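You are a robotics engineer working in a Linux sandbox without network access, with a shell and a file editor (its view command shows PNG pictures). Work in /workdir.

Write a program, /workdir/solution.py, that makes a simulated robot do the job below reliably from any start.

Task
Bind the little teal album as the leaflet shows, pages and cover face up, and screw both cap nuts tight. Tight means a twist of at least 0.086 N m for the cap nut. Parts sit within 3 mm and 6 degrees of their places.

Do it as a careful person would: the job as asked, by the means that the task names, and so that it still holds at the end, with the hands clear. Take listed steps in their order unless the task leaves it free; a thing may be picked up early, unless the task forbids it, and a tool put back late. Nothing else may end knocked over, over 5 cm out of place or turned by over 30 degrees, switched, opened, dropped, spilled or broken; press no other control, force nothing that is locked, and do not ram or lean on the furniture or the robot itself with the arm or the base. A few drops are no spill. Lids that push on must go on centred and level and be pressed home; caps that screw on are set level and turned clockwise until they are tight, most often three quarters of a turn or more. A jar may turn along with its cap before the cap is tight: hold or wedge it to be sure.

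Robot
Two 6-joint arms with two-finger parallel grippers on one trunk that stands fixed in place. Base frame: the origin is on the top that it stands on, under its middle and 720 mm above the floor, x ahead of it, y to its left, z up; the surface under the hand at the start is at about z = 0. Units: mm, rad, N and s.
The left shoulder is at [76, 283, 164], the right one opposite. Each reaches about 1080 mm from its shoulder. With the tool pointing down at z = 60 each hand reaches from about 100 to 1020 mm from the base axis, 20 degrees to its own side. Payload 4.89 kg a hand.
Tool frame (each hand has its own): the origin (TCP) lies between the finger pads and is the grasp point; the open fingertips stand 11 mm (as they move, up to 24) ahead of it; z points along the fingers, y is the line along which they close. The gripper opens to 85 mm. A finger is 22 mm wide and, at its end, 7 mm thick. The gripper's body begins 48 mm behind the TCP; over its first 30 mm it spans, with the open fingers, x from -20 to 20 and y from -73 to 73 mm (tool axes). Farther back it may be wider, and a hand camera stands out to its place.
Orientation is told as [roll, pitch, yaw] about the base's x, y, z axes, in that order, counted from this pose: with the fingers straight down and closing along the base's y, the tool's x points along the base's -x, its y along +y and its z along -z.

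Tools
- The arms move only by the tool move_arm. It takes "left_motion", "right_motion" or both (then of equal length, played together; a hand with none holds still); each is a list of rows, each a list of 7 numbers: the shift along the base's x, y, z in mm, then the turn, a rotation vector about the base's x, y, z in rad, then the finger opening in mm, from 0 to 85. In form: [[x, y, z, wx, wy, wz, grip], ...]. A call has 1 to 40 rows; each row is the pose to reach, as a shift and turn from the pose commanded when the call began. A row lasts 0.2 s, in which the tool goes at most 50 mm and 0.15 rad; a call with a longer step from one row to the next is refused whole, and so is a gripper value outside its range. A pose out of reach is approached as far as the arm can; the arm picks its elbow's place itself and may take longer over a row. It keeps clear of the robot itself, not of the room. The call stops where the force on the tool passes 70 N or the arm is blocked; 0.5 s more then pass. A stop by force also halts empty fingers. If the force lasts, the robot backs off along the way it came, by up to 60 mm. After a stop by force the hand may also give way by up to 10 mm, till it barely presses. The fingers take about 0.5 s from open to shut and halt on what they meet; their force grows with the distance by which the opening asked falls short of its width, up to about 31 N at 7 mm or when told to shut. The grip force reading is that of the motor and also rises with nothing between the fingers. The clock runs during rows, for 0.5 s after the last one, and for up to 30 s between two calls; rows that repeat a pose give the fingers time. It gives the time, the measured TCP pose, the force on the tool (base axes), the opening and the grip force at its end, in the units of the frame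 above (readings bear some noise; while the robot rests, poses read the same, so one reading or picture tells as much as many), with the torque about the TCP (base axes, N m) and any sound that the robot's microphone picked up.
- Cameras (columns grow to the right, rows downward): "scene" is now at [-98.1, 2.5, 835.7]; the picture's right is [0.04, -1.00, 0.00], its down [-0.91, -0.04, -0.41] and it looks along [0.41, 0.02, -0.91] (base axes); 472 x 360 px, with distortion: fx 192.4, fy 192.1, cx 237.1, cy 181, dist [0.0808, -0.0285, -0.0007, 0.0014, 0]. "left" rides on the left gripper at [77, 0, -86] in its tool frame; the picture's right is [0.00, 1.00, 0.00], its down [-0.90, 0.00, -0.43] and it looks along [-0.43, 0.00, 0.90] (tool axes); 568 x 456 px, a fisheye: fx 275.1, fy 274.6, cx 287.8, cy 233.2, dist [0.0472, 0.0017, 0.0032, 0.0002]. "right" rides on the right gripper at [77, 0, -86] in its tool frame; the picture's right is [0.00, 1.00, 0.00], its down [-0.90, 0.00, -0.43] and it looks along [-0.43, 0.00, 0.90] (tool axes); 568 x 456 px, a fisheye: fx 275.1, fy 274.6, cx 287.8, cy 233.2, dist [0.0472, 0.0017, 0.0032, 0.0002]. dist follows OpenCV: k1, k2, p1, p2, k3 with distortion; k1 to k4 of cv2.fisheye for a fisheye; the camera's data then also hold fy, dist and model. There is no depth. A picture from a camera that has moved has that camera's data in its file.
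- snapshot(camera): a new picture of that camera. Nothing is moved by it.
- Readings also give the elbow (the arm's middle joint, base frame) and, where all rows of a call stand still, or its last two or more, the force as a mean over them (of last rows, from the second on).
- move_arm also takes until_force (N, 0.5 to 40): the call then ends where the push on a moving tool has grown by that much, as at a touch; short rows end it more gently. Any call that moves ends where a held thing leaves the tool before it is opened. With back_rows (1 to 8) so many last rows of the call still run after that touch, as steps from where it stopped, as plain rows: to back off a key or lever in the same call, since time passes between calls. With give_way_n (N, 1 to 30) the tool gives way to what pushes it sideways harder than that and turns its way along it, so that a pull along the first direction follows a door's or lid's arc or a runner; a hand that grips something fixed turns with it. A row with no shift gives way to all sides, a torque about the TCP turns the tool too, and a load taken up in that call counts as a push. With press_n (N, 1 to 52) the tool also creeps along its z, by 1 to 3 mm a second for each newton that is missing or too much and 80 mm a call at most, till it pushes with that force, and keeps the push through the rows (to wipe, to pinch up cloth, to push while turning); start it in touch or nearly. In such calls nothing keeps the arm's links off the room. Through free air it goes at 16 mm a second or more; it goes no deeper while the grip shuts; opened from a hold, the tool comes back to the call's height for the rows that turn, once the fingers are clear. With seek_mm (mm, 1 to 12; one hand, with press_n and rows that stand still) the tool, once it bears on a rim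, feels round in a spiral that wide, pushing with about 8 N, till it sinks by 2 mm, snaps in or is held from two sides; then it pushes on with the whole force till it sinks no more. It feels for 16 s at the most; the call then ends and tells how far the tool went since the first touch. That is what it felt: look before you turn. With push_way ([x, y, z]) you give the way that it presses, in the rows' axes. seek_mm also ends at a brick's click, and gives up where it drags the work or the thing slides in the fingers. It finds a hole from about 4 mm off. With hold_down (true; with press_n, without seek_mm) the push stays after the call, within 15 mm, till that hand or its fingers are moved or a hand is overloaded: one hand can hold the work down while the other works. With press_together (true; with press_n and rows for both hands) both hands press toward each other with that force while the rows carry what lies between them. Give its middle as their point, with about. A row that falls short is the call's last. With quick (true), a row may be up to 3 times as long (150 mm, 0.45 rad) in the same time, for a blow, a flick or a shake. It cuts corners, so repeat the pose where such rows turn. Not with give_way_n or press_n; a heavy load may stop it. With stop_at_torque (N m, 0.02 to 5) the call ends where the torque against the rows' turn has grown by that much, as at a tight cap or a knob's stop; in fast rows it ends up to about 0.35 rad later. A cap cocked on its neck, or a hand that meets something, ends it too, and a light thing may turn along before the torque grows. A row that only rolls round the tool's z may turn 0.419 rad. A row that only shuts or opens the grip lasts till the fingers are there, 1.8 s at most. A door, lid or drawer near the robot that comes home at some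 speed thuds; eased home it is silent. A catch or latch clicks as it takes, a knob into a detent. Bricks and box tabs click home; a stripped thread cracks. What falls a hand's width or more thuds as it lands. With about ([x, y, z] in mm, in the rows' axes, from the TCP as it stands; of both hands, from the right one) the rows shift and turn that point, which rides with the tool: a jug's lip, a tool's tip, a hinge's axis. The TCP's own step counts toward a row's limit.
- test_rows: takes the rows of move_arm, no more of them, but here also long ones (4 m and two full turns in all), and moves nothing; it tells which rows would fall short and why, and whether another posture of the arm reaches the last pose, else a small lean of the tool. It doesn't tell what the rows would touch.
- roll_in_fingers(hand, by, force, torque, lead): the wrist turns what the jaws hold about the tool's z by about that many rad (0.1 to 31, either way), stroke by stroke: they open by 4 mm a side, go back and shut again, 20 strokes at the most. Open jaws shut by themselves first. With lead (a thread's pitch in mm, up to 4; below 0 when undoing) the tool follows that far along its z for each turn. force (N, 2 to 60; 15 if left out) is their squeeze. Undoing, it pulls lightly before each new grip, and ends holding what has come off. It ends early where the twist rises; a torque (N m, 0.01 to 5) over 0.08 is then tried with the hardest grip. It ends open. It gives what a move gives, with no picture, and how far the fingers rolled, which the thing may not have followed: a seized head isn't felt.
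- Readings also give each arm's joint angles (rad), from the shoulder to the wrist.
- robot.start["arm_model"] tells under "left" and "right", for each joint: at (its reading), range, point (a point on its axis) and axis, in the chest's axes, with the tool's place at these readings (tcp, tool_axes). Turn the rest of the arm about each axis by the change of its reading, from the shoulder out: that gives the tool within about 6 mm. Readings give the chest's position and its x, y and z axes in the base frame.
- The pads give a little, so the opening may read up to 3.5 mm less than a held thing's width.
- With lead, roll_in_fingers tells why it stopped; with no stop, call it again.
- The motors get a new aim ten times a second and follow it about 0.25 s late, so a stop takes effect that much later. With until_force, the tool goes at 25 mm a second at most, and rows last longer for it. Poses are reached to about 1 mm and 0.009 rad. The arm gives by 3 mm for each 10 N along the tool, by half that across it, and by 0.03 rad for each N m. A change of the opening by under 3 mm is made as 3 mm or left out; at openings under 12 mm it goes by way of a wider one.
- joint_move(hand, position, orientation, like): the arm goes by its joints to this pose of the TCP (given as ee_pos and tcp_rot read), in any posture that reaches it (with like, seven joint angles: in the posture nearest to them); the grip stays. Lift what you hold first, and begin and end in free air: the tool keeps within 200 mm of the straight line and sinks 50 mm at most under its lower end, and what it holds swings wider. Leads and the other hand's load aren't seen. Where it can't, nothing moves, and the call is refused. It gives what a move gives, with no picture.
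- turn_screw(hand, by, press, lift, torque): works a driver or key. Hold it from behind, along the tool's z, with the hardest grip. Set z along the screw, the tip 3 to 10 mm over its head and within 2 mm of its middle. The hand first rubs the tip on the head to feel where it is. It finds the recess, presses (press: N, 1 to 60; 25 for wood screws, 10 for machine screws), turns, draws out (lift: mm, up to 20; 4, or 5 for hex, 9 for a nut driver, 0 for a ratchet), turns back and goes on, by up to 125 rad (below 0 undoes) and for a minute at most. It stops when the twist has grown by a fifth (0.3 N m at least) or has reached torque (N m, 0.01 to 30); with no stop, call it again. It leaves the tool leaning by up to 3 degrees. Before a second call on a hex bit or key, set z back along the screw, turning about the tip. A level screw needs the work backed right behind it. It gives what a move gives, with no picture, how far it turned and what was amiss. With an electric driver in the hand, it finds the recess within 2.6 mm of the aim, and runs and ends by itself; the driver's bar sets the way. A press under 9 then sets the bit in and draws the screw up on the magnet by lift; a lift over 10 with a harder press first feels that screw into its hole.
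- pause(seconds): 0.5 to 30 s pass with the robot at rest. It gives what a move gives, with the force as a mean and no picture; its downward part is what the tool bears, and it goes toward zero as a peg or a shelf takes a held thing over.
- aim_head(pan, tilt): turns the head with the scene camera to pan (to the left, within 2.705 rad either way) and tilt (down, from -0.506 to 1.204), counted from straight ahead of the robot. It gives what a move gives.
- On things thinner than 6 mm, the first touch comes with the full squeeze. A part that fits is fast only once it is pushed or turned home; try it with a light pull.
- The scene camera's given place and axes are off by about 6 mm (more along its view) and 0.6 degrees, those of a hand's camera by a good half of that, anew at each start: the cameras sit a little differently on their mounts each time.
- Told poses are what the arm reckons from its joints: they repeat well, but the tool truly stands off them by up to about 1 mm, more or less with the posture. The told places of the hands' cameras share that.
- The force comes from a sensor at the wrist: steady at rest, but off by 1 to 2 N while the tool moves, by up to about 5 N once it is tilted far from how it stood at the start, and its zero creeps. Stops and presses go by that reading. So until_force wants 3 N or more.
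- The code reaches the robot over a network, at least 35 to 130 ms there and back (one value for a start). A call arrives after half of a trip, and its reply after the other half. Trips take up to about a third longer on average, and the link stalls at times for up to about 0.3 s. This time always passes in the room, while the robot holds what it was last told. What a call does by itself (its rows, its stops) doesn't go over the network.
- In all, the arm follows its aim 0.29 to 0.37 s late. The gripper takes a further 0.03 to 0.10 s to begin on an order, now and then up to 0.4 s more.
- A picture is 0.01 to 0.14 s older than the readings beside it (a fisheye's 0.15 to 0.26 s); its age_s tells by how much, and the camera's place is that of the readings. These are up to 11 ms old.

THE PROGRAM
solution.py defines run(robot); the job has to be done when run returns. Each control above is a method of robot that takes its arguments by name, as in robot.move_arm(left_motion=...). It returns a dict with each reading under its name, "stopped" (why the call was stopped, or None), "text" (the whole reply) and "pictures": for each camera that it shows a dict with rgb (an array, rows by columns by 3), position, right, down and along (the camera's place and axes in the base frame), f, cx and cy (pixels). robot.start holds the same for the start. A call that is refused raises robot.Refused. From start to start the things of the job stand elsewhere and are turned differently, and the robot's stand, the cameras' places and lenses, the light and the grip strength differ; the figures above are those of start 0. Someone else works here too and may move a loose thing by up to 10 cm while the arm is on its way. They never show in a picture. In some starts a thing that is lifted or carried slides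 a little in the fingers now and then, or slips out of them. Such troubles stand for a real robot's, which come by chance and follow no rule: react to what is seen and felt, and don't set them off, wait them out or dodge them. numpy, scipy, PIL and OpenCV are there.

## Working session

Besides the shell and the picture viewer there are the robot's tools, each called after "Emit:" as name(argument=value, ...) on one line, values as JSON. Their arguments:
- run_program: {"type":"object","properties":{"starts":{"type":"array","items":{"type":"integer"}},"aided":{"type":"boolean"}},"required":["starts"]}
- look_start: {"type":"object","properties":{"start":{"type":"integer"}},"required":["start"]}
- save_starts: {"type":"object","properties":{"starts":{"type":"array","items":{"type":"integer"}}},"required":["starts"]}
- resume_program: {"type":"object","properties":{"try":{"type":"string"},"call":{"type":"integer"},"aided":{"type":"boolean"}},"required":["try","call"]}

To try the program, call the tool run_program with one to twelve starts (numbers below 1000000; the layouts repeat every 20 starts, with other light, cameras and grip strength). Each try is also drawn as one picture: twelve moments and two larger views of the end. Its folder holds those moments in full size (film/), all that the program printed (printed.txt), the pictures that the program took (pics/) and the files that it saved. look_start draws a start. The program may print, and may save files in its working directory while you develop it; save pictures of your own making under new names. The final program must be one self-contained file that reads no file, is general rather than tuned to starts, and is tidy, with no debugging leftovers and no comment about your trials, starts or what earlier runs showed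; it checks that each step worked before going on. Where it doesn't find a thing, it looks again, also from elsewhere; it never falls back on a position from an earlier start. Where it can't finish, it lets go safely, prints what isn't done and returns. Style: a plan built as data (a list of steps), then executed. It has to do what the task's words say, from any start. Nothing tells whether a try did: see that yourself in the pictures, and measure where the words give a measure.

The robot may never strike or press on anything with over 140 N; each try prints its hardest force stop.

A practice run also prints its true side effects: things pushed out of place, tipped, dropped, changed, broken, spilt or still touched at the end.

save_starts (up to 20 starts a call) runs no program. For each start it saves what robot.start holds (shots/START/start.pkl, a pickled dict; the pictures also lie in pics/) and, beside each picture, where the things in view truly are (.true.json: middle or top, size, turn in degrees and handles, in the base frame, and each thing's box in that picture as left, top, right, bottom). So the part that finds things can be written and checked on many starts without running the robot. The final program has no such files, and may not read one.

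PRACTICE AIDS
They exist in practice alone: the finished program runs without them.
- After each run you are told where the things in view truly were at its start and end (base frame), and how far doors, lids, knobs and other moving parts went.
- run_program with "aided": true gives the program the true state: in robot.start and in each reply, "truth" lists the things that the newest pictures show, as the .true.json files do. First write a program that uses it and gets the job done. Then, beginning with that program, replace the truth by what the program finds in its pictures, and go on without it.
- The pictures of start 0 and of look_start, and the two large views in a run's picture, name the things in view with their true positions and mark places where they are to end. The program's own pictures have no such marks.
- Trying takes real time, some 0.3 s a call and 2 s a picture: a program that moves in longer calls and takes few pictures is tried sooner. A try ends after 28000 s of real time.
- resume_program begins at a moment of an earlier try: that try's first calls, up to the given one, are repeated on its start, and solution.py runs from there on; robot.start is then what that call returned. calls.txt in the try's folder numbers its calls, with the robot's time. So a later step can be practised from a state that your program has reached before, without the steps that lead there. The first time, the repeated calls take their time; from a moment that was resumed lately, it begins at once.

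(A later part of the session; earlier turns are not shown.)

```bash
cd /workdir && cat -n src/60_job.py | sed -n 1,330p
```

```text
     1	# ---------------------------------------------------------------- the job
     2	
     3	HIGH = 330.0
     4	# Rounds of places (x, y to the hand's own side, z, yaw) from which to look over the table.
     5	LOOKOUTS = [
     6	    [(335, 390, 225, 0.0), (335, 220, 225, 0.0), (335, 50, 225, 0.0)],
     7	    [(320, 470, 190, 1.2), (300, 300, 190, 2.2), (280, 140, 190, 2.2), (260, 0, 190, 0.6)],
     8	    [(380, 560, 300, 0.0), (370, 330, 300, -0.8), (350, 110, 300, -0.8)],
     9	]
    10	SQUEEZE = 5.0
    11	NUT_GRIP = 15.2    # the TCP over a held nut's top
    12	TIGHT = 0.086      # N m
    13	# The torques asked in successive rolls: the later ones are for pads that slip before they reach the first.
    14	TORQUES = [1.6 * TIGHT] * 5 + [1.45 * TIGHT, 1.3 * TIGHT, 1.2 * TIGHT]
    15	TRIES = 16
    16	# The tool's pitches for tipping a nut over: at taking it, and at letting it go on its side or its foot.
    17	TAKING_PITCH, TIPPED_PITCHES = -0.62, (0.95, 0.75)
    18	
    19	
    20	def held_squarely(nut):
    21	    """Whether a nut sits upright in the middle of the pads; its pose is in the tool frame."""
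    22	    return tilt_of(nut.pose) < 0.05 and abs(nut.middle[0]) < 2.5 and abs(nut.middle[2] - NUT_GRIP) < 2.5
    23	
    24	
    25	class Job:
    26	    def __init__(self, robot, wanted):
    27	        self.robot, self.wanted = robot, wanted
    28	        self.hands = [Hand(robot, "left"), Hand(robot, "right")]
    29	        self.bench = self.busy = None
    30	        self.pushed = []    # the shifts by which parts were pushed since the last good grip
    31	
    32	    # ------------------------------------------------------------ moving about
    33	
    34	    def use(self, hand):
    35	        """Only one hand at a time is over the board; the other waits at its own side."""
    36	        if self.busy not in (None, hand):
    37	            self.park(self.busy)
    38	        self.busy = hand
    39	        return hand
    40	
    41	    def hand_for(self, spot):
    42	        if self.busy and abs(spot[1]) < 60:
    43	            return self.busy
    44	        return self.hands[0 if spot[1] > 0 else 1]
    45	
    46	    def park(self, hand):
    47	        rest = tool_pose((400, 400 * hand.side, HIGH), 0)
    48	        if self.bench and hand.aim[2, 3] < 200:
    49	            self.travel(hand, rest)
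    50	        else:
    51	            hand.move(at_height(hand.aim, HIGH), rest)
    52	        self.busy = None
    53	
    54	    def route(self, hand, goal, *onward):
    55	        """A way to the goal, and on from there, that the arm can follow; None if there is none."""
    56	        return next((way for way in self.bench.routes(hand, goal) if hand.can_follow([*way, *onward])), None)
    57	
    58	    def travel(self, hand, goal, *onward, grip=None):
    59	        way = self.route(hand, goal, *onward)
    60	        if way is None:
    61	            raise Mishap(f"the {hand.name} hand finds no clear way")
    62	        hand.move(*way, grip=grip, step=30.0 if hand.load else 45.0)
    63	
    64	    def look_at(self, hand, spot, yaw, height=85.0):
    65	        """A view of the spot from the nearest place over it that the hand can take."""
    66	        shifts = sorted(grid(np.arange(-125, 126, 25), np.arange(-125, 126, 25), [height]), key=np.linalg.norm)
    67	        for shift, turned in itertools.product(shifts, (0, np.pi)):
    68	            pose = tool_pose(spot + shift, yaw + turned)
    69	            way = self.bench.allows(hand, pose, 85.0, 4.0) and self.route(hand, pose)
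    70	            if way:
    71	                hand.move(*way, grip=85.0, step=45.0)
    72	                return hand.look()
    73	        raise Mishap(f"the {hand.name} hand cannot get over a part")
    74	
    75	    def look_round(self, hand, lookouts):
    76	        self.use(hand)
    77	        views = []
    78	        for x, y, z, yaw in lookouts:
    79	            pose = tool_pose((x, y * hand.side, z), yaw * hand.side)
    80	            if self.bench is None:
    81	                hand.move(at_height(pose, max(z, hand.aim[2, 3])), pose)
    82	            elif self.bench.allows(hand, pose, 85.0, 4.0):
    83	                self.travel(hand, pose, grip=85.0)
    84	            views.append(hand.look())
    85	        return views
    86	
    87	    # ------------------------------------------------------------ the survey
    88	
    89	    def survey(self):
    90	        """Find the album, calibrate both cameras on it, then find all the rest."""
    91	        for hand in self.hands:
    92	            self.park(hand)
    93	            hand.outlook = hand.look()
    94	        views = []
    95	        for lookouts in LOOKOUTS:
    96	            for hand in self.hands:
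    97	                views += self.look_round(hand, lookouts)
    98	                hand.eye.learn_grey([view for view in views if view.eye is hand.eye])
    99	            covers = [cover for cover in find(BACK, views) if cover.score > 0.65]
   100	            if covers:
   101	                break
   102	        else:
   103	            raise Mishap("the back cover is not to be seen")
   104	        guess = level((*covers[0].middle[:2], BOARD.thickness + BACK.thickness), heading_of(covers[0].pose))
   105	        for hand in self.hands[::-1]:
   106	            self.calibrate(self.use(hand), guess, [view for view in views if view.eye is hand.eye])
   107	        board = fit_outline(BOARD, self.busy.jig @ frame((0, -JIG_Y, -BACK.thickness)), views, freedom=LYING).pose
   108	        leaflet = find_leaflet(board, views)
   109	        note("board", desc(board), "leaflet", leaflet is not None and desc(leaflet))  #DEV
   110	        if leaflet is None:
   111	            raise Mishap("the leaflet is not to be seen")
   112	        self.bench = Bench(board, leaflet, self.wanted)
   113	        self.bench.refresh(views)
   114	
   115	    def calibrate(self, hand, guess, far_views):
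   116	        """Measure the back cover and the camera's mounting together, from both ends and by touch."""
   117	        views, heading = [], heading_of(guess)
   118	        for height, turned, ahead in ((130, np.pi, 40), (52, np.pi, 10), (130, 0, 40), (52, 0, 10)):
   119	            pose = tool_pose(guess[:3, 3] + UP * height, heading + turned) @ frame((-ahead, 0, 0))
   120	            hand.move(at_height(pose, max(pose[2, 3], hand.aim[2, 3])), pose, grip=85.0)
   121	            views.append(hand.look())
   122	        hand.reconcile()
   123	        fit = fit_outline(BACK, guess, views, (20, 14, 9, 6, 4), (10, 10, 1, FIXED, FIXED, 0.1), eye=hand.eye)
   124	        if fit.support < 0.55:
   125	            raise Mishap(f"the {hand.name} camera does not make out the back cover")
   126	        over = tool_pose(placed(fit.pose, (0, -8, tip_reach(14))), heading)
   127	        hand.move(shifted(over, UP * 30), shifted(over, UP * 6), grip=14.0)
   128	        touched = hand.feel(shifted(over, UP * -5))
   129	        top = hand.pose[2, 3] - tip_reach(hand.opening)
   130	        hand.move(shifted(over, UP * 50))
   131	        if not touched or abs(top - fit.pose[2, 3]) > 3:
   132	            raise Mishap("the back cover is not felt where it is seen")
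   133	        fit = fit_outline(BACK, at_height(fit.pose, top), views + far_views, (4, 3, 2, 2), LYING, eye=hand.eye)
   134	        hand.jig = fit_outline(BACK, fit.pose, views, (2, 2), LYING).pose
   135	        note("jig", hand.name, desc(hand.jig), round(fit.support, 2), hand.eye.error[:3, 3])  #DEV
   136	
   137	    def board_motion(self, hands):
   138	        """How the board has moved, as these waiting hands see it; also gives their new views."""
   139	        before = fit_outline(BOARD, self.bench.board, [hand.outlook for hand in hands], freedom=LYING)
   140	        views = [hand.look() for hand in hands]
   141	        after = fit_outline(BOARD, before.pose, views, (80, 60, 40, 25, 14, 8, 5, 3, 2), ADRIFT)
   142	        note("board watch", [hand.name for hand in hands], desc(inverse(before.pose) @ after.pose), round(before.support, 2), round(after.support, 2), after.sides[:4])  #DEV
   143	        return (after.pose @ inverse(before.pose) if after.support > 0.6 * before.support else None), views
   144	
   145	    def board_stays(self):
   146	        """Whether the board lies where it did; if not, it is measured anew from both ends."""
   147	        busy, jig = self.busy, self.bench.jig
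   148	        motion, _ = self.board_motion([hand for hand in self.hands if hand is not busy])
   149	        if motion is not None and np.linalg.norm((motion @ jig - jig)[:3, 3]) < 3.5:
   150	            return True
   151	        self.withdraw()
   152	        self.busy = busy
   153	        motion, views = self.board_motion(self.hands)
   154	        if motion is None:
   155	            raise Mishap("the board is not clearly seen")
   156	        self.bench.follow(motion)
   157	        for hand, view in zip(self.hands, views):
   158	            hand.jig, hand.outlook, hand.unsure = motion @ hand.jig, view, True
   159	        return False
   160	
   161	    def doubt_posts(self):
   162	        for hand in self.hands:
   163	            hand.unsure = True
   164	
   165	    def find_posts(self, hand):
   166	        """Correct the back cover's pose by both posts, as seen from either end of the album."""
   167	        tips = placed(hand.jig, grid((-HOLE_X, HOLE_X), [POST_Y], [POST_HEIGHT]))
   168	        views = [self.look_at(hand, tips.mean(0), heading_of(hand.jig) + turned, 45) for turned in (0, np.pi)]
   169	        fits = [fit_outline(POST, frame(tip), views, (9, 6, 4, 3, 2, 2), LYING) for tip in tips]
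   170	        first, second = (fit.pose[:3, 3] for fit in fits)
   171	        note("posts", hand.name, first - tips[0], second - tips[1], [round(fit.support, 2) for fit in fits])  #DEV
   172	        if min(fit.support for fit in fits) > 0.45 and abs(np.linalg.norm(second - first) - 2 * HOLE_X) < 3.0:
   173	            spine = level((first + second) / 2, np.arctan2(*(second - first)[1::-1]))
   174	            hand.jig, hand.unsure = spine @ frame((0, -POST_Y, -POST_HEIGHT)), False
   175	
   176	    def carry_to_album(self, hand, place):
   177	        """Bring the held part to this pose in the back cover's frame, wherever that is by then."""
   178	        self.travel(hand, hand.jig @ place @ inverse(hand.load.pose))
   179	        if not self.board_stays():
   180	            self.travel(hand, hand.jig @ place @ inverse(hand.load.pose))
   181	        self.check_load(hand)
   182	
   183	    # ------------------------------------------------------------ picking up and laying down
   184	
   185	    def locate(self, kind):
   186	        """The loose part of that kind to deal with first; looks round if any is missing."""
   187	        bench = self.bench
   188	        for lookouts in LOOKOUTS:
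   189	            for hand in sorted(self.hands, key=lambda hand: hand is not self.busy):
   190	                if len(bench.lying(kind)) < bench.wanted[kind]:
   191	                    bench.refresh(self.look_round(hand, lookouts))
   192	        if not bench.lying(kind):
   193	            raise Mishap(f"no {kind.name} is to be seen")
   194	        for part in bench.on_album():
   195	            if part.kind is kind:
   196	                return part
   197	            self.lay_down(self.take(part))
   198	
   199	        def trouble(part):
   200	            grasp = best_grasp(bench, self.hand_for(part.middle), part)
   201	            return 5 * len(bench.lying_on(part)) + (grasp.cost if grasp else 20) + part.failures
   202	        return min(bench.lying(kind), key=trouble)
   203	
   204	    def inspect(self, hand, part):
   205	        """Measure the part from close by: narrow parts from the side too."""
   206	        grasp = best_grasp(self.bench, hand, part)
   207	        yaw = yaw_and_lean(grasp.tool)[0] if grasp else heading_of(part.pose)
   208	        views, side = [], np.copysign(np.pi / 2, -part.pose[:3, 2] @ turn(UP * yaw)[:, 1])
   209	        for turned in (side, 0) if part.kind.width < 30 else (0,):
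   210	            views.append(self.look_at(hand, part.middle, yaw + turned))
   211	            self.bench.refresh(views[-1:])
   212	            if part not in self.bench.loose:
   213	                raise Mishap(f"the {part.kind.name} is no longer where it was")
   214	        now = self.bench.settled(sighted(part.kind, part.pose, views, (6, 4, 3, 2, 2)), views)
   215	        note("inspect", part.kind.name, desc(now.pose), round(now.score, 2), "TIPPED" * now.tipped)  #DEV
   216	        if now.score < PLAUSIBLE:
   217	            self.bench.loose.remove(part)
   218	            raise Mishap(f"the {part.kind.name} is not clearly seen")
   219	        part.pose, part.tipped = now.pose, now.tipped
   220	        return views
   221	
   222	    def take(self, part, aside=()):
   223	        """Pick the part up, first setting aside what is in the way. Gives the hand."""
   224	        bench = self.bench
   225	        hand = self.use(self.hand_for(part.middle))
   226	        views = self.inspect(hand, part)
   227	        grasp = self.choose_grasp(hand, part)
   228	        others = [other for other in bench.loose if other is not part and other not in aside]
   229	        in_the_way = [other for other in bench.lying_on(part) if other in others]
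   230	        if not grasp:
   231	            in_the_way += [other for other in others
   232	                           if other.box().distance(part.middle) < 100 and best_grasp(bench, hand, part, [other])
   233	                           and not best_grasp(bench, hand, part)]
   234	        if in_the_way:
   235	            note("in the way", in_the_way[0].kind.name)  #DEV
   236	            self.lay_down(self.take(in_the_way[0], (*aside, part)), away_from=part)
   237	            return self.take(part, (*aside, in_the_way[0]))
   238	        poor = grasp and grasp.cost > 3.3 and not on_edge(part)
   239	        awkward = not grasp or part.failures % 4 == 3 or (poor and (part.failures or len(self.pushed) < 2))
   240	        if awkward and not bench.on_posts(part) and self.push_clear(hand, part):
   241	            raise Mishap(f"the {part.kind.name} had to be pushed clear first")
   242	        if not grasp:
   243	            raise Mishap(f"there is no room to grasp the {part.kind.name}")
   244	        note("grasp", desc(grasp.tool), "open", grasp.opening, "grounded", grasp.grounded, "cost", round(grasp.cost, 2))  #DEV
   245	        self.travel(hand, *grasp.approach(), grip=grasp.opening)
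   246	        hand.move(advanced(grasp.tool, -28))
   247	        view = hand.look()
   248	        now = sighted(part.kind, part.pose, [view], (5, 3, 2))
   249	        note("last look", desc(now.pose), round(now.score, 2))  #DEV
   250	        part.failures += 1
   251	        if now.score < PLAUSIBLE or np.linalg.norm(view.project(now.middle) - view.project(part.middle)) > 9:
   252	            bench.refresh([view])
   253	            raise Mishap(f"the {part.kind.name} has moved")
   254	        if not part.tipped:
   255	            pose = bench.settled(measured(part.kind, part.pose, views + [view], (3, 2)), views + [view]).pose
   256	            grasp.tool, part.pose = pose @ inverse(part.pose) @ grasp.tool, pose
   257	        self.grip(hand, part, grasp)
   258	        return hand
   259	
   260	    def choose_grasp(self, hand, part):
   261	        """The best grasp that the arm can reach; after failures, another one."""
   262	        skipped = 12 * (part.failures // 2 % 3)
   263	        options = itertools.chain(*(itertools.islice(grasps(self.bench, hand, part), *span)
   264	                                    for span in ((skipped, 120), (skipped,))))
   265	        return next((grasp for grasp in options if self.route(hand, *grasp.approach())), None)
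   266	
   267	    def push_clear(self, hand, part):
   268	        """Push a part that cannot be grasped to a better place; False if there is no way to."""
   269	        for tool, shift in itertools.islice(pushes(self.bench, hand, part, self.pushed), 120):
   270	            way = [shifted(tool, offset) for offset in (UP * 35, -UP, shift, shift + UP * 35)]
   271	            if self.route(hand, *way):
   272	                note("push", part.kind.name, desc(tool), "by", shift)  #DEV
   273	                self.travel(hand, *way, grip=0.0)
   274	                hand.feel(shifted(tool, UP * 4), step=4.0) or hand.feel(shifted(tool, -UP))
   275	                blocked = hand.feel(shifted(hand.aim, shift), force=5.0, step=4.0)
   276	                hand.move(shifted(hand.aim, -3 * unit(shift)), shifted(hand.aim, UP * 35 - 3 * unit(shift)), step=8.0)
   277	                self.pushed += [shift] * (3 if blocked else 1)
   278	                self.doubt_posts()    # the board may have slid along
   279	                self.bench.loose.remove(part)
   280	                self.bench.refresh([self.look_at(hand, part.middle + shift / 2, yaw_and_lean(tool)[0], 120)])
   281	                return True
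   282	        return False
   283	
   284	    def grip(self, hand, part, grasp):
   285	        """Lower the fingers round the part, shut them, lift, and see how it sits in them."""
   286	        kind = part.kind
   287	        lunge = tip_reach(kind.width) - tip_reach(grasp.opening)    # the tips go forward as they shut
   288	        touched = hand.feel(advanced(grasp.tool, -4), step=2.5) \
   289	            or hand.feel(advanced(grasp.tool, lunge + 2.5 if grasp.grounded else 0), step=0.8)
   290	        short = placed(inverse(hand.pose), grasp.tool[:3, 3])[2]
   291	        if touched and short > 2.0:
   292	            raise Mishap(f"the fingers met something above the {kind.name}")
   293	        if touched and lunge > 0.8:
   294	            hand.move(advanced(hand.aim, 0.4 - lunge))
   295	        hand.set_grip(0.0 if on_edge(part) else kind.width - SQUEEZE)
   296	        held = inverse(hand.pose) @ (level(part.middle, yaw_and_lean(hand.pose)[0]) if kind is NUT else part.pose)
   297	        hand.load = Part(kind, shifted(held, (0, -held[1, 3], 0)))
   298	        note("gripped", "opening", hand.opening, "force", hand.reading("finger_force"), hand.reading("force"), "short", round(short, 2))  #DEV
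   299	        if not hand.holding or hand.opening > kind.width + 2 or hand.reading("finger_force") < 9:
   300	            hand.load = None
   301	            raise Mishap(f"the fingers did not take hold of the {kind.name}")
   302	        self.bench.loose.remove(part)
   303	        self.pushed.clear()
   304	        hand.load.failures = part.failures
   305	        hand.move(shifted(hand.aim, UP * 30), step=6.0)
   306	        self.check_load(hand)
   307	
   308	    def check_load(self, hand):
   309	        """Measure the held part in the fingers. Gives its pose in the base frame."""
   310	        load = hand.load
   311	        if not hand.holding:
   312	            raise Mishap(f"the {load.kind.name} slipped out of the fingers")
   313	        view = hand.look()
   314	        best = in_fingers(Part(load.kind, view.tool @ load.pose), view)
   315	        load.score = best.score
   316	        note("in hand", desc(inverse(view.tool @ frame(axes=FINGERS_DOWN)) @ best.pose), round(best.score, 2), "was", desc(frame(axes=FINGERS_DOWN) @ load.pose), "opening", hand.opening)  #DEV
   317	        if best.score > PLAUSIBLE:
   318	            load.pose = inverse(view.tool) @ best.pose
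   319	        return view.tool @ load.pose
   320	
   321	    def lay_down(self, hand, away_from=None):
   322	        """Lay the held part flat on a free place of the board."""
   323	        bench, load = self.bench, hand.load
   324	        roll = np.arctan2(-load.pose[1, 2], -load.pose[2, 2]) if load.kind is SPACER else 0.0
   325	        upright = hand.opening < 8 or abs(roll) > 0.6
   326	        held = frame(load.pose[:3, 3], turn((0.6, 0, 0)) @ FINGERS_DOWN) if upright else load.pose
   327	        for place in bench.free_places(hand, load.kind, hand.aim):
   328	            tool = place @ inverse(held)
   329	            tool = shifted(tool, UP * (bench.board[2, 3] - hand.hull(tool)[:, 2].min()))
   330	            if bench.allows(hand, tool, spare=4.0) and (away_from is None or away_from.box().distance(place[:3, 3]) > 50) \
```

```bash
cd /workdir && cat -n src/60_job.py | sed -n 330,640p; cat dev/miss.py dev/truth.py
```

```text
   330	            if bench.allows(hand, tool, spare=4.0) and (away_from is None or away_from.box().distance(place[:3, 3]) > 50) \
   331	                    and self.route(hand, shifted(tool, UP * 30), tool):
   332	                break
   333	        else:
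   334	            raise Mishap(f"there is no free place for the {load.kind.name}")
   335	        note("lay down", load.kind.name, desc(place), "on edge", upright)  #DEV
   336	        self.travel(hand, shifted(tool, UP * 30), tool)
   337	        if not hand.feel(shifted(tool, UP * 6), force=4.0, step=3.0):
   338	            hand.feel(shifted(tool, UP * -3))
   339	        if upright:
   340	            hand.move(shifted(hand.aim, UP * 5))
   341	        self.let_go(hand, 14.0)
   342	        bench.loose.append(Part(load.kind, place, failures=max(0, load.failures - 1)))
   343	        if upright:
   344	            self.topple(hand, place)
   345	
   346	    def topple(self, hand, place):
   347	        """Sweep the shut fingers across a strip's place, just above it, in case it stands on its edge."""
   348	        over = tool_pose(placed(place, UP * (4 + tip_reach(0))), yaw_and_lean(hand.aim)[0])
   349	        start, end = (over @ frame((0, y, 0)) for y in (-19, 10))
   350	        self.travel(hand, shifted(start, UP * 20), grip=0.0)
   351	        hand.feel(start, step=3.0) or hand.feel(end, step=3.0)
   352	        hand.move(shifted(hand.aim, UP * 25), step=8.0)
   353	
   354	    def let_go(self, hand, spare):
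   355	        hand.set_grip(hand.load.kind.width + spare)
   356	        hand.load = None
   357	        hand.move(advanced(hand.aim, -22), step=8.0)
   358	
   359	    def tidy_hand(self):
   360	        """After a mishap: free the hand, and look for anything that it has lost."""
   361	        hand, bench = self.busy, self.bench
   362	        if bench is None or hand is None:
   363	            return
   364	        spot, yaw = at_height(hand.aim, PLAN_HEIGHT)[:3, 3], yaw_and_lean(hand.aim)[0]
   365	        if not hand.holding and hand.hull(hand.aim)[:, 2].min() < CLEAR_HEIGHT - 5:
   366	            hand.set_grip(min(85.0, hand.opening + 6))
   367	            hand.move(advanced(hand.aim, -25), step=8.0)
   368	        self.board_stays()
   369	        if hand.holding:
   370	            self.lay_down(hand)
   371	        elif hand.load:
   372	            kind, failures, hand.load = hand.load.kind, hand.load.failures, None
   373	            if np.linalg.norm(spot - bench.jig[:3, 3]) < 110:
   374	                found = [self.nut_on_post(hand, x) for x in bench.free_posts()] if kind is NUT \
   375	                    else [self.leaf_on_posts(hand, kind)]
   376	                bench.loose += filter(None, found)
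   377	            known = list(bench.loose)
   378	            bench.refresh([self.look_at(hand, spot, yaw, 150)])
   379	            for part in bench.lying(kind):
   380	                part.failures = part.failures if part in known else failures
   381	
   382	    # ------------------------------------------------------------ threading the leaves
   383	
   384	    def seat(self, hand, kind):
   385	        """Where the next leaf belongs."""
   386	        return hand.jig @ frame((0, POST_Y - kind.hole_y, self.bench.height + kind.thickness))
   387	
   388	    def thread(self, kind):
   389	        """Put the next leaf over both posts."""
   390	        part = self.locate(kind)
   391	        hand = self.use(self.hand_for(part.middle))
   392	        if hand.unsure:
   393	            self.find_posts(hand)
   394	        if self.bench.on_posts(part) and part.failures != 1:
   395	            self.bench.loose.remove(part)
   396	        else:
   397	            hand = self.take(part)
   398	            load = hand.load
   399	            if load.score < PLAUSIBLE or overhang(kind, load.pose) > MOST_OVERHANG or tilt_of(load.pose) > 0.6 \
   400	                    or hand.opening < kind.width - 5 or abs(load.middle[0]) > 42:
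   401	                raise Mishap(f"the {kind.name} sits askew in the fingers")
   402	            self.lower_onto_posts(hand)
   403	            self.let_go(hand, 8.0)
   404	        self.press_home(hand, kind)
   405	
   406	    def lower_onto_posts(self, hand):
   407	        load = hand.load
   408	        seats = [self.seat(hand, load.kind) @ frame(axes=turn(UP * angle))
   409	                 for angle in ((0, np.pi) if load.kind is SPACER else (0,))]
   410	        seat = min(seats, key=lambda seat: abs(hand.wrist_angle(seat @ inverse(load.pose))[0]))
   411	        tips = hand.jig[2, 3] + POST_HEIGHT
   412	        over = at_height(inverse(hand.jig) @ seat, POST_HEIGHT + load.kind.thickness + 2.5)
   413	        self.carry_to_album(hand, shifted(over, UP * (DROOP + 12)))
   414	        for dx, dy in ((0, 0), (0, 0), (0.7, 0), (-0.7, 0), (0, 0.7), (0, -0.7)):
   415	            self.line_up(hand, hand.jig @ over @ frame((dx, dy, 0)))
   416	            if overhang(load.kind, load.pose) > MOST_OVERHANG + 1:
   417	                raise Mishap(f"the {load.kind.name} has slid in the fingers")
   418	            floor = hand.jig[2, 3] + self.bench.crest + 0.8
   419	            hand.feel(shifted(hand.aim, UP * (floor - hand.hull(hand.pose)[:, 2].min())))
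   420	            part = Part(load.kind, self.check_load(hand))
   421	            note("lowered", desc(part.pose), "holes", placed(inverse(hand.jig), part.holes()).ravel())  #DEV
   422	            if load.score > PLAUSIBLE and part.holes()[:, 2].max() - load.kind.thickness < tips - 2.5:
   423	                return
   424	            hand.move(shifted(hand.aim, UP * (tips + 8 - part.box().corners()[:, 2].min())), step=6.0)
   425	        self.doubt_posts()
   426	        raise Mishap(f"the {load.kind.name} does not go over the posts")
   427	
   428	    def line_up(self, hand, goal):
   429	        """Bring the held part to this pose, as the camera sees it."""
   430	        load, nudge = hand.load, np.zeros(3)
   431	        for _ in range(5):
   432	            tool = shifted(goal @ inverse(load.pose), nudge)
   433	            hand.move(shifted(tool, UP * 4), tool, step=4.0)
   434	            before, part = load.pose, Part(load.kind, self.check_load(hand))
   435	            if load.score < PLAUSIBLE:
   436	                raise Mishap(f"the {load.kind.name} is not clearly seen in the fingers")
   437	            wanted = Part(load.kind, goal)
   438	            misses = (wanted.middle - part.middle)[None] if load.kind is NUT else wanted.holes() - part.holes()
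   439	            note("line up", misses.ravel(), "nudge", nudge)  #DEV
   440	            if np.linalg.norm(misses[:, :2], axis=1).max() < 0.5 and np.abs(misses[:, 2]).max() < 1.5:
   441	                return
   442	            if np.linalg.norm(before[:3, 3] - load.pose[:3, 3]) < 0.8:
   443	                nudge += 0.6 * np.clip(misses.mean(0), -1, 1) * (1, 1, 0)
   444	
   445	    def leaf_on_posts(self, hand, kind):
   446	        """The next leaf as it lies or hangs on the posts; None if it is not there. From one
   447	        side alone, a leaf that lies beside the posts can look as if it were on them."""
   448	        seat = self.seat(hand, kind)
   449	        views = [self.look_at(hand, seat[:3, 3], yaw, 55) for yaw in (np.copysign(np.pi / 2, yaw_and_lean(hand.aim)[0]), 0.0)]
   450	        part = measured(kind, seat, views, (3, 2, 2), THREADED)
   451	        for rise, pitch in ((5, 0), (4, 0.06), (4, -0.06), (10, 0), (8, 0.12), (8, -0.12), (15, 0)):
   452	            if part.score < 0.7:
   453	                hanging = measured(kind, seat @ frame((0, 0, rise), turn((0, pitch, 0))), views, (6, 4, 3, 2), THREADED)
   454	                part = hanging if hanging.score > part.score + 0.1 else part
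   455	        note("on posts?", desc(part.pose), round(part.score, 2), "rise", placed(inverse(seat), part.holes())[:, 2])  #DEV
   456	        return part if part.score > SURE and self.bench.on_posts(part) and part.middle[2] > seat[2, 3] - 2 else None
   457	
   458	    def press_home(self, hand, kind):
   459	        """See that the leaf lies down on the stack; while it hangs on the posts, press and rub it."""
   460	        seat, felt_down = self.seat(hand, kind), False
   461	        for _ in range(5):
   462	            part = self.leaf_on_posts(hand, kind)
   463	            if part is None:
   464	                self.bench.refresh([self.look_at(hand, seat[:3, 3], np.pi / 2, 120)])
   465	                raise Mishap(f"the {kind.name} did not stay on the posts")
   466	            rise = placed(inverse(seat), part.holes())[:, 2]
   467	            if part.score > CERTAIN and np.abs(rise).max() < (2.6 if felt_down else 1.3):
   468	                return self.bench.bind(part)
   469	            press = tool_pose(placed(seat, (0, kind.hole_y, tip_reach(0))), heading_of(seat))
   470	            self.travel(hand, shifted(press, UP * (rise.max() + 4)), grip=0.0)
   471	            hand.feel(shifted(press, UP * -3), force=6.0)
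   472	            felt_down = abs(hand.pose[2, 3] - press[2, 3]) < 1.0
   473	            if not felt_down:
   474	                hand.wipe(*2 * ring(8), *1.2 * ring(8), np.zeros(3))
   475	        part.failures = 1
   476	        self.bench.loose.append(part)
   477	        raise Mishap(f"the {kind.name} does not lie down on the stack")
   478	
   479	    # ------------------------------------------------------------ the cap nuts
   480	
   481	    def screw(self):
   482	        """Set a cap nut on a free post, unless one stands there already, and turn it tight."""
   483	        bench = self.bench
   484	        nut = next((nut for nut in bench.lying(NUT) if bench.on_posts(nut)), None)
   485	        if nut:
   486	            hand = self.use(self.busy or self.hand_for(nut.middle))
   487	        else:
   488	            nut = self.locate(NUT)
   489	            hand = self.take(nut)
   490	            if nut.tipped:
   491	                self.stand_up(hand, nut.tipped)
   492	                raise Mishap("the cap nut had to be stood upright first")
   493	            if not held_squarely(hand.load) or not bench.stands_level(nut):
   494	                raise Mishap("the cap nut has to be stood level first")
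   495	            nut = self.set_on_post(hand, np.array([bench.free_posts()[0], POST_Y, POST_HEIGHT]))
   496	        self.tighten(hand, nut)
   497	
   498	    def stand_up(self, hand, quarters):
   499	        """Set the held nut down where the hand has room to swing, and tip it over so many times."""
   500	        bench, obstacles = self.bench, [self.bench.leaflet, *self.bench.obstacles()]
   501	        for place in bench.free_places(hand, NUT, hand.aim):
   502	            tool = shifted(place @ inverse(hand.load.pose), UP * 10)
   503	            sweep = swing(place, 0.0, TAKING_PITCH) + swing(place, TAKING_PITCH, TIPPED_PITCHES[0])
   504	            hull = np.vstack([hand.hull(shifted(pose, UP * -12), NUT.width + 8) for pose in sweep])
   505	            wrists = np.array([placed(pose, UP * -WRIST_BEHIND) for pose in sweep])
   506	            if all(hand.reaches(pose, 4.0) for pose in sweep) and bench.leaflet.distance(wrists).min() > 200 \
   507	                    and all(box.distance(hull).min() > 3 for box in obstacles) and self.route(hand, tool, *sweep):
   508	                break
   509	        else:
   510	            raise Mishap("there is no room to turn the cap nut over")
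   511	        note("stand up", quarters, desc(place))  #DEV
   512	        self.travel(hand, tool, *sweep)
   513	        hand.feel(shifted(tool, UP * -14))
   514	        self.let_go(hand, 8.0)
   515	        bench.loose.append(Part(NUT, place))
   516	        pitch = 0.0
   517	        for tipped in TIPPED_PITCHES[-quarters:]:
   518	            for onward, opening in ((TAKING_PITCH, NUT.width - SQUEEZE), (tipped, NUT.width + 8)):
   519	                hand.move(*swing(place, pitch, onward))
   520	                hand.feel(shifted(hand.aim, UP * -11))
   521	                hand.set_grip(opening)
   522	                note("quarter", hand.opening, hand.reading("finger_force"))  #DEV
   523	                pitch = onward
   524	        hand.move(*swing(place, pitch, 0.0))
   525	
   526	    def set_on_post(self, hand, place):
   527	        """Lower the held nut till the post is inside it. Gives the nut as it stands there."""
   528	        tip = placed(hand.jig, place)
   529	        axes = hand.upright_over(tip)[:3, :3] @ hand.load.pose[:3, :3]
   530	        self.carry_to_album(hand, inverse(hand.jig) @ frame(tip + UP * (NUT.thickness + 26), axes))
   531	        post = fit_outline(POST, hand.jig @ frame(place), [hand.look()], (8, 5, 3, 2, 2), LYING)
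   532	        note("post", post.pose[:3, 3] - tip, round(post.support, 2))  #DEV
   533	        tip = post.pose[:3, 3] if post.support > 0.6 else placed(hand.jig, place)
   534	        over = frame(tip + UP * (NUT.thickness + 2.0), axes)
   535	        for dx, dy in ((0, 0), (0, 0), (1.2, 0), (-1.2, 0), (0, 1.2), (0, -1.2)):
   536	            self.line_up(hand, shifted(over, (dx, dy, 0)))
   537	            if not held_squarely(hand.load):
   538	                raise Mishap("the cap nut has slid in the fingers")
   539	            # The thread's catching may be felt before the nut is right down, so feel twice.
   540	            lowest = shifted(hand.aim, UP * -9)
   541	            touched = all(hand.feel(lowest, force=4.0, step=0.7) for _ in range(2))
   542	            nut = Part(NUT, self.check_load(hand))
   543	            foot = min(nut.middle[2], hand.pose[2, 3] - NUT_GRIP) - NUT.thickness
   544	            note("nut bottom over tip", nut.middle[2] - NUT.thickness - tip[2], foot - tip[2], (nut.middle - over[:3, 3])[:2])  #DEV
   545	            if touched and foot < tip[2] - 1.7:
   546	                self.bench.loose.append(nut)
   547	                return nut
   548	            hand.move(shifted(hand.aim, UP * 4), step=4.0)
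   549	        raise Mishap("the cap nut does not go over the post")
   550	
   551	    def nut_on_post(self, hand, post_x):
   552	        """The nut that stands or sits on that post; None if there is none."""
   553	        tip = placed(hand.jig, (post_x, POST_Y, POST_HEIGHT))
   554	        views = [self.look_at(hand, tip, yaw, 50) for yaw in (np.pi / 2, 0.0)]
   555	        tops = (hand.jig[2, 3] + self.bench.height + NUT.thickness, tip[2] + NUT.thickness - 3.5)
   556	        nut = max((measured(NUT, frame((*tip[:2], top)), views) for top in tops), key=lambda nut: nut.score)
   557	        note("nut", desc(nut.pose), round(nut.score, 2), "over its seat", round(nut.middle[2] - tops[0], 2))  #DEV
   558	        return nut if nut.score > PLAUSIBLE and self.bench.on_posts(nut) else None
   559	
   560	    def tighten(self, hand, nut):
   561	        """Turn the nut down the post till it has twice withstood the torque; then see that it is down."""
   562	        post_x = np.copysign(HOLE_X, placed(inverse(hand.jig), nut.middle)[0])
   563	        post = hand.jig @ frame((post_x, POST_Y, self.bench.height))
   564	        seated, withstood = post[2, 3] + NUT.thickness, 0
   565	        if hand.load and abs(hand.load.middle[0]) > 1.2:
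   566	            hand.set_grip(NUT.width + 8)
   567	            hand.load = None
   568	        for torque in TORQUES:
   569	            if not hand.load:
   570	                tool = hand.upright_over(at_height(post, nut.middle[2] + NUT_GRIP)[:3, 3])
   571	                if np.linalg.norm((hand.aim - tool)[:3, 3]) > 8:
   572	                    self.travel(hand, shifted(tool, UP * 20), grip=NUT.width + 8)
   573	                hand.settle(tool)
   574	            angle, borne = hand.roll(6.0 if withstood else 14.0, torque)
   575	            nut.pose = at_height(nut.pose, max(seated, nut.middle[2] - THREAD_PITCH * angle / (2 * np.pi)))
   576	            withstood += borne > 1.15 * TIGHT
   577	            if withstood > 1 and borne > 1.15 * TIGHT:
   578	                break
   579	        hand.move(advanced(hand.aim, -22), step=8.0)
   580	        seen = self.nut_on_post(hand, post_x)
   581	        if seen is None:
   582	            self.bench.loose.remove(nut)
   583	            raise Mishap("the cap nut did not stay on its post")
   584	        nut.pose = seen.pose
   585	        if withstood < 2 or seen.middle[2] > seated + 3.0:
   586	            raise Mishap("the cap nut does not come tight")
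   587	        self.bench.loose.remove(nut)
   588	        self.bench.bind(seen)
   589	
   590	    # ------------------------------------------------------------ finishing
   591	
   592	    def withdraw(self):
   593	        if self.busy:
   594	            self.park(self.busy)
   595	
   596	    def release(self):
   597	        """Set whatever is still held straight down."""
   598	        for hand in self.hands:
   599	            if hand.holding:
   600	                self.use(hand).feel(shifted(hand.aim, -UP * hand.hull(hand.aim)[:, 2].min()), force=4.0, step=4.0)
   601	                self.let_go(hand, 8.0)
   602	
   603	    def persist(self, step, arguments):
   604	        """Carry out a step, beginning it anew after a mishap. Gives None, or the last mishap."""
   605	        for attempt in range(TRIES):
   606	            try:
   607	                if attempt:
   608	                    self.tidy_hand()
   609	                return step(self, *arguments)
   610	            except (Mishap, self.robot.Refused, ValueError) as mishap:
   611	                note("MISHAP", mishap)  #DEV
   612	                reason = str(mishap)
   613	                print(f"Setback: {reason}")
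   614	        return reason
   615	
   616	
   617	LEAVES = [YELLOW, SPACER, PINK, SPACER, CREAM, FRONT]
   618	
   619	PLAN = [
   620	    ("find the album and its parts", Job.survey, ()),
   621	    *[(f"thread the {kind.name} onto the posts", Job.thread, (kind,)) for kind in LEAVES],
   622	    ("screw the first cap nut tight", Job.screw, ()),
   623	    ("screw the second cap nut tight", Job.screw, ()),
   624	    ("take the hands away", Job.withdraw, ()),
   625	]
   626	
   627	
   628	def run(robot):
   629	    job = Job(robot, LEAVES + [NUT, NUT])
   630	    for index, (name, step, arguments) in enumerate(PLAN):
   631	        note("=====", name)  #DEV
   632	        reason = job.persist(step, arguments)
   633	        if reason:
   634	            for way_out in (Job.tidy_hand, Job.release, Job.withdraw):
   635	                job.persist(way_out, ())
   636	            print(f"Stopped: {reason}. Not done:", "; ".join(name for name, _, _ in PLAN[index:-1]))
   637	            return
   638	    print("The album is bound.")

_lower = Job.lower_onto_posts
_N = {}
def _miss(self, hand):
    rng = _T.setdefault('rng', np.random.default_rng(int(abs(self.robot.start['left_ee_pos'][0]) * 10 + self.robot.start['pictures']['left']['f'] * 1000)))
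    step = _T['step']; _N[step] = _N.get(step, 0) + 1
    if _N[step] > 1:
        return _lower(self, hand)
    load = hand.load; kind = load.kind
    seats = [self.seat(hand, kind) @ frame(axes=turn(UP * a)) for a in ((0, np.pi) if kind is SPACER else (0,))]
    seat = min(seats, key=lambda seat: abs(hand.wrist_angle(seat @ inverse(load.pose))[0]))
    over = at_height(inverse(hand.jig) @ seat, POST_HEIGHT + kind.thickness + 2.5)
    mode = rng.choice(['beside', 'onehole', 'ontop', 'half'], p=[0.35, 0.3, 0.2, 0.15])
    side = rng.choice([-1, 1]); pivot = frame((side * HOLE_X, POST_Y, 0))
    if mode == 'beside': off = frame((rng.uniform(-5, 5), -rng.uniform(11.2, 14), 0))
    elif mode == 'ontop': off = frame((side * rng.uniform(4, 8), rng.uniform(-3, 3), 0))
    else: off = pivot @ frame(axes=turn(UP * side * (rng.uniform(0.145, 0.17) if mode == 'onehole' else rng.uniform(0.05, 0.08)))) @ inverse(pivot)
    note('MISS', mode, kind.name, desc(off))
    over = off @ over
    self.carry_to_album(hand, shifted(over, UP * (DROOP + 12)))
    self.line_up(hand, hand.jig @ over)
    hand.feel(shifted(hand.aim, UP * (hand.jig[2, 3] + self.bench.crest + 0.8 - hand.hull(hand.pose)[:, 2].min())))
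Job.lower_onto_posts = _miss
del PLAN[7:9]

_NAMES = {BACK: 'back cover', FRONT: 'front cover', YELLOW: 'yellow album page', PINK: 'pink album page', CREAM: 'cream album page', SPACER: 'spacer strip'}
_CASES = []
_lop = Job.leaf_on_posts
def _hook_lop(self, hand, kind):
    part = _lop(self, hand, kind)
    seat = self.seat(hand, kind)
    things = self.robot.snapshot(camera=hand.name).get('truth', [])
    things = things['things'] if isinstance(things, dict) else things
    near = [t for t in things if t['name'] == _NAMES[kind] and np.linalg.norm(np.array(t['centre'][:2]) - seat[:2, 3]) < 60]
    near.sort(key=lambda t: -t['centre'][2])
    note('TRUE', kind.name, [(t['centre'], t['yaw'], t['tilt']) for t in near], 'seat', seat[:3, 3], 'ACCEPT' if part else 'reject')
    _CASES.append(dict(n=len(_META), kind=kind.name, seat=seat, near=near, height=self.bench.height, pics=len(_CASES)))
    _pickle.dump(_CASES, open('cases.pkl', 'wb'))
    return part
Job.leaf_on_posts = _hook_lop
```

```bash
cd /workdir && cat dev/hook.py dev/off.py dev/st.py dev/t109.py dev/sub.py dev/lg.sh build.sh; ls; ls -d */048* 2>/dev/null | head -20
```

```text
# ---- development hook
import pickle as _pickle, time as _time, traceback as _tb
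_LOG = open('log.txt', 'w'); _META = []; _T = {}
def note(*a):
    np.set_printoptions(precision=2, suppress=True, linewidth=250)
    print(f'[{len(_META)}]', *a, file=_LOG); _LOG.flush()
def desc(p): return f"{p[:3,3].round(2)} hd {np.degrees(heading_of(p)):.2f} lean {np.degrees(lean_to(p[:3,2] * np.sign(p[2,2])))[:2].round(1)}"
_look = Hand.look
def _hook_look(self):
    v = _look(self)
    _META.append(dict(hand=self.name, eye=v.eye, **{k: x for k, x in v.__dict__.items() if k not in ('eye', 'rgb')}))
    return v
Hand.look = _hook_look
def _dump(extra=None):
    out = [{k: x for k, x in m.items() if k != 'eye'} for m in _META]
    eyes = {m['hand']: dict(m['eye'].__dict__) for m in _META}
    _pickle.dump(dict(views=out, eyes=eyes, extra=extra), open('meta.pkl', 'wb'))
_KINDS = {k.name: k for k in (BACK, FRONT, YELLOW, PINK, CREAM, SPACER, NUT)}
_JOB = []; _STATES = []
_bench_init = Bench.__init__
def _hook_bench(self, board, leaflet, wanted):
    _bench_init(self, board, leaflet, wanted); self._leaflet_pose = leaflet
Bench.__init__ = _hook_bench
def _pp(p): return p and (p.kind.name, p.pose, p.score, p.failures)
def _up(t): return t and Part(_KINDS[t[0]], *t[1:])
def checkpoint(tag):
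    job = _JOB[0]; b = job.bench
    if b is None: return
    st = dict(tag=tag, time=max(h.reply['time'] for h in job.hands), step=_T.get('step', 0), busy=job.busy and job.busy.name,
              hands=[dict(bias=h.bias, aim=h.aim, grip=h.grip, eye=dict(h.eye.__dict__), jig=h.jig, load=_pp(h.load)) for h in job.hands],
              board=b.board, leaflet=b._leaflet_pose, bound=[_pp(p) for p in b.bound], loose=[_pp(p) for p in b.loose])
    _STATES.append(_pickle.dumps(st)); _pickle.dump(_STATES, open('states.pkl', 'wb'))
    _dump()
    print(f'   <cp {len(_STATES) - 1} t={st["time"]}>', file=_LOG)
_job_init = Job.__init__
RESUME = None
def _hook_job(self, robot, wanted):
    if RESUME and not all(n in robot.start.get('pictures', {}) for n in ('left', 'right')):
        robot.start['pictures'] = {n: dict(position=[0, 0, 0], right=[1, 0, 0], down=[0, 1, 0], along=[0, 0, 1]) for n in ('left', 'right')}
    _job_init(self, robot, wanted); _JOB.append(self)
    if RESUME:
        st = _pickle.loads(RESUME[min(RESUME, key=lambda t: abs(t - robot.start['time']))])
        for h, d in zip(self.hands, st['hands']):
            h.bias, h.aim, h.grip, h.jig, h.load = d['bias'], d['aim'], d['grip'], d['jig'], _up(d['load']); h.eye.__dict__.update(d['eye'])
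            if h.name == st['busy']: self.busy = h
        self.bench = Bench(st['board'], st['leaflet'], wanted)
        for t in st['bound']: self.bench.bind(_up(t))
        self.bench.loose = [_up(t) for t in st['loose']]
        del PLAN[:st['step']]; _T['step'] = st['step'] - 1
        Job.board_stays = lambda self: True
        if st['tag'] == 'mishap': self.tidy_hand()
Job.__init__ = _hook_job
_note = note
def note(*a):
    _note(*a)
    if a[0] == '=====':
        _T['step'] = _T.get('step', -1) + 1; checkpoint('step')
    elif a[0] == 'MISHAP': checkpoint('mishap')
_run = run
def run(robot):
    try:
        _run(robot)
    except Exception:
        note(_tb.format_exc()); print(_tb.format_exc()[-600:])
    finally:
        _dump()
"""offline helpers"""
import pickle, glob, sys, time, types
import numpy as np, cv2
src = ''.join(open(f).read() for f in sorted(glob.glob('/workdir/src/*.py')))
mod = types.ModuleType('sol'); sys.modules['sol'] = mod
exec(compile(src, 'sol', 'exec'), mod.__dict__)
globals().update({k: v for k, v in mod.__dict__.items() if not k.startswith('__')})
np.set_printoptions(precision=2, suppress=True, linewidth=200)
def mkview(d, eye):
    v = View.__new__(View); v.__dict__.update(d); v.rgb = v.rgb.astype(np.float32); v.eye = eye
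    return v
def load(f):
    d = pickle.load(open(f, 'rb'))
    for n in ('left', 'right'):
        eye = Eye(d[n]['mount']); d[n]['eye'] = eye
        for k in ('survey', 'cal'): d[n][k] = [mkview(x, eye) for x in d[n][k]]
        eye.learn_grey(d[n]['survey'])
    return d
def draw(view, parts=(), scale=1, hide=False, crop=None, screens=()):
    im = np.clip(view.rgb, 0, 255).astype(np.uint8)[..., ::-1].copy()
    im = cv2.resize(im, None, fx=scale, fy=scale, interpolation=cv2.INTER_CUBIC)
    allp = []
    for kind, pose in parts:
        p = outline(kind, pose, view)[0]; s = view.sees(p, screens)
        for q, ok in zip((view.project(p) + 0.5) * scale - 0.5, s):
            if abs(q).max() < 1e4: cv2.circle(im, tuple(int(x * 16) for x in q), 12, (0, 0, 255) if ok else (255, 0, 0), -1, cv2.LINE_AA, 4); allp.append(q)
    if hide:
        for b in view.gripper():
            c = placed(b.pose, grid((-1, 1), (-1, 1), (-1, 1)) * b.half)
            for i in range(8):
                for j in range(i):
                    if bin(i ^ j).count('1') == 1:
                        q = view.project(np.linspace(c[i], c[j], 12)) * scale
                        cv2.polylines(im, [q.astype(np.int32)], False, (0, 255, 0), 1)
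    if crop and allp:
        c = np.median(allp, 0).astype(int); w, h = crop
        x0 = int(np.clip(c[0] - w // 2, 0, im.shape[1] - w)); y0 = int(np.clip(c[1] - h // 2, 0, im.shape[0] - h))
        im = im[y0:y0 + h, x0:x0 + w]
    return im[::-1, ::-1] if False else im
def sheet(ims, cols, out):
    H = max(i.shape[0] for i in ims); W = max(i.shape[1] for i in ims)
    M = np.zeros(((len(ims) + cols - 1) // cols * H, cols * W, 3), np.uint8)
    for k, i in enumerate(ims): M[k // cols * H:k // cols * H + i.shape[0], k % cols * W:k % cols * W + i.shape[1]] = i
    cv2.imwrite(out, M)
def desc(p): return f"{p[:3,3]} hd {np.degrees(heading_of(p)):.2f} lean {np.degrees(lean_to(p[:3,2]))[:2]}"
def load_run(folder):
    d = pickle.load(open(folder + '/meta.pkl', 'rb'))
    eyes = {}
    for n, e in d['eyes'].items():
        eyes[n] = Eye(e['mount']); eyes[n].__dict__.update(e)
    files = sorted((f for f in glob.glob(folder + '/pics/*.png') if not f.split('/')[-1].startswith('000_') and 'scene' not in f), key=lambda f: int(f.split('/')[-1].split('_')[0]))
    V = []; files = files[len(files) - len(d['views']):]
    for x, f in zip(d['views'], files):
        x = dict(x); x['rgb'] = cv2.imread(f)[..., ::-1]; x.pop('grey', None)
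        v = mkview(x, eyes[x['hand']]); v.file = f; V.append(v)
    return V, d['extra']
NAMES={BACK:'back cover',FRONT:'front cover',YELLOW:'yellow album page',PINK:'pink album page',CREAM:'cream album page',SPACER:'spacer strip',NUT:'cap nut'}
from off import *
mod.note=lambda *a:None; mod.desc=desc
KINDS={k.name:k for k in (BACK,FRONT,YELLOW,PINK,CREAM,SPACER,NUT)}
def mkhand(n):
    h=Hand.__new__(Hand); h.name=n; h.side=1 if n=='left' else -1; h.base=np.array([60,420*h.side]); h.grip=85.; h.shoulder_height=163.9; h.load=None
    return h
def state(run,cp):
    st=pickle.loads(pickle.load(open(f'/workdir/runs/{run}/states.pkl','rb'))[cp])
    up=lambda t: Part(KINDS[t[0]],*t[1:])
    B=Bench(st['board'],st['leaflet'],[YELLOW,SPACER,PINK,SPACER,CREAM,FRONT,NUT,NUT])
    for t in st['bound']: B.bind(up(t))
    B.loose=[up(t) for t in st['loose']]
    return B,[mkhand('left'),mkhand('right')],st
from fin import *
V,jig=load_final('047_start109')
print({k:desc(v) for k,v in jig.items()})
kind=CREAM; seat=jig['left']@frame((0,0,10+2)); ims=[]
for k in (223,229):
    view=V[k]
    part=measured(kind,seat,[view],(3,2,2),THREADED); print(k,desc(part.pose),part.score)
    for rise,pitch in ((5,0),(4,0.06),(4,-0.06),(10,0),(8,0.12),(8,-0.12),(15,0)):
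        g=seat@frame((0,0,rise),turn((0,pitch,0)))
        h=measured(kind,g,[view],(6,4,3,2),THREADED); f=fit_outline(kind,g,[view],(6,4,3,2),THREADED)
        print('  ',rise,pitch,desc(h.pose),round(h.score,2),round(f.support,2),f.sides)
        if part.score<0.7: part=h if h.score>part.score+0.1 else part
    ims.append(draw(view,[(kind,part.pose)],2,crop=(700,400)))
sheet(ims,2,'/workdir/m.png')
def sub(f,a,b):
    f='/workdir/src/'+{'g':'10_geometry','v':'20_vision','f':'30_finding','h':'40_hand','b':'50_bench','j':'60_job'}.get(f,f)+'.py'
    s=open(f).read(); assert s.count(a)==1,(f,a,s.count(a)); open(f,'w').write(s.replace(a,b))
def between(f,a,z,b):
    """replace from the start of a up to (not including) z"""
    f='/workdir/src/'+{'g':'10_geometry','v':'20_vision','f':'30_finding','h':'40_hand','b':'50_bench','j':'60_job'}.get(f,f)+'.py'
    s=open(f).read(); assert s.count(a)==1,(f,a,s.count(a)); i=s.index(a); k=s.index(z,i+len(a)) if z else len(s)
    open(f,'w').write(s[:i]+b+s[k:])
#!/bin/bash
# lg.sh run [from-pattern] : compact log
f=/workdir/runs/$1/log.txt
if [ -n "$2" ]; then sed -n "/$2/,\$p" $f; else cat $f; fi | sed -E 's/ +/ /g; s/\[ /[/g; s/ \]/]/g; s/stopped in row ([0-9]+) \((left|right) hand\): the force on the tool changed by as mu?c?h? /TOUCH /' | cut -c1-${3:-190}
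#!/bin/bash
# build.sh dev | final
cd /workdir
if [ "$1" = final ]; then cat src/*.py | grep -v '#DEV$' > solution.py; else cat src/*.py dev/hook.py > solution.py; fi
python3 -c "import ast;ast.parse(open('solution.py').read())" && wc -l solution.py
a.png
b.png
build.sh
c.png
dev
lay.py
m.png
m1.png
m2.png
pics
runs
shots
solution.py
src
start0
runs/048_start23
runs/048_start24
runs/048_start26
runs/048_start27
runs/048_start28
runs/048_start29
runs/048_start31
runs/048_start32
runs/048_start34
runs/048_start36
```

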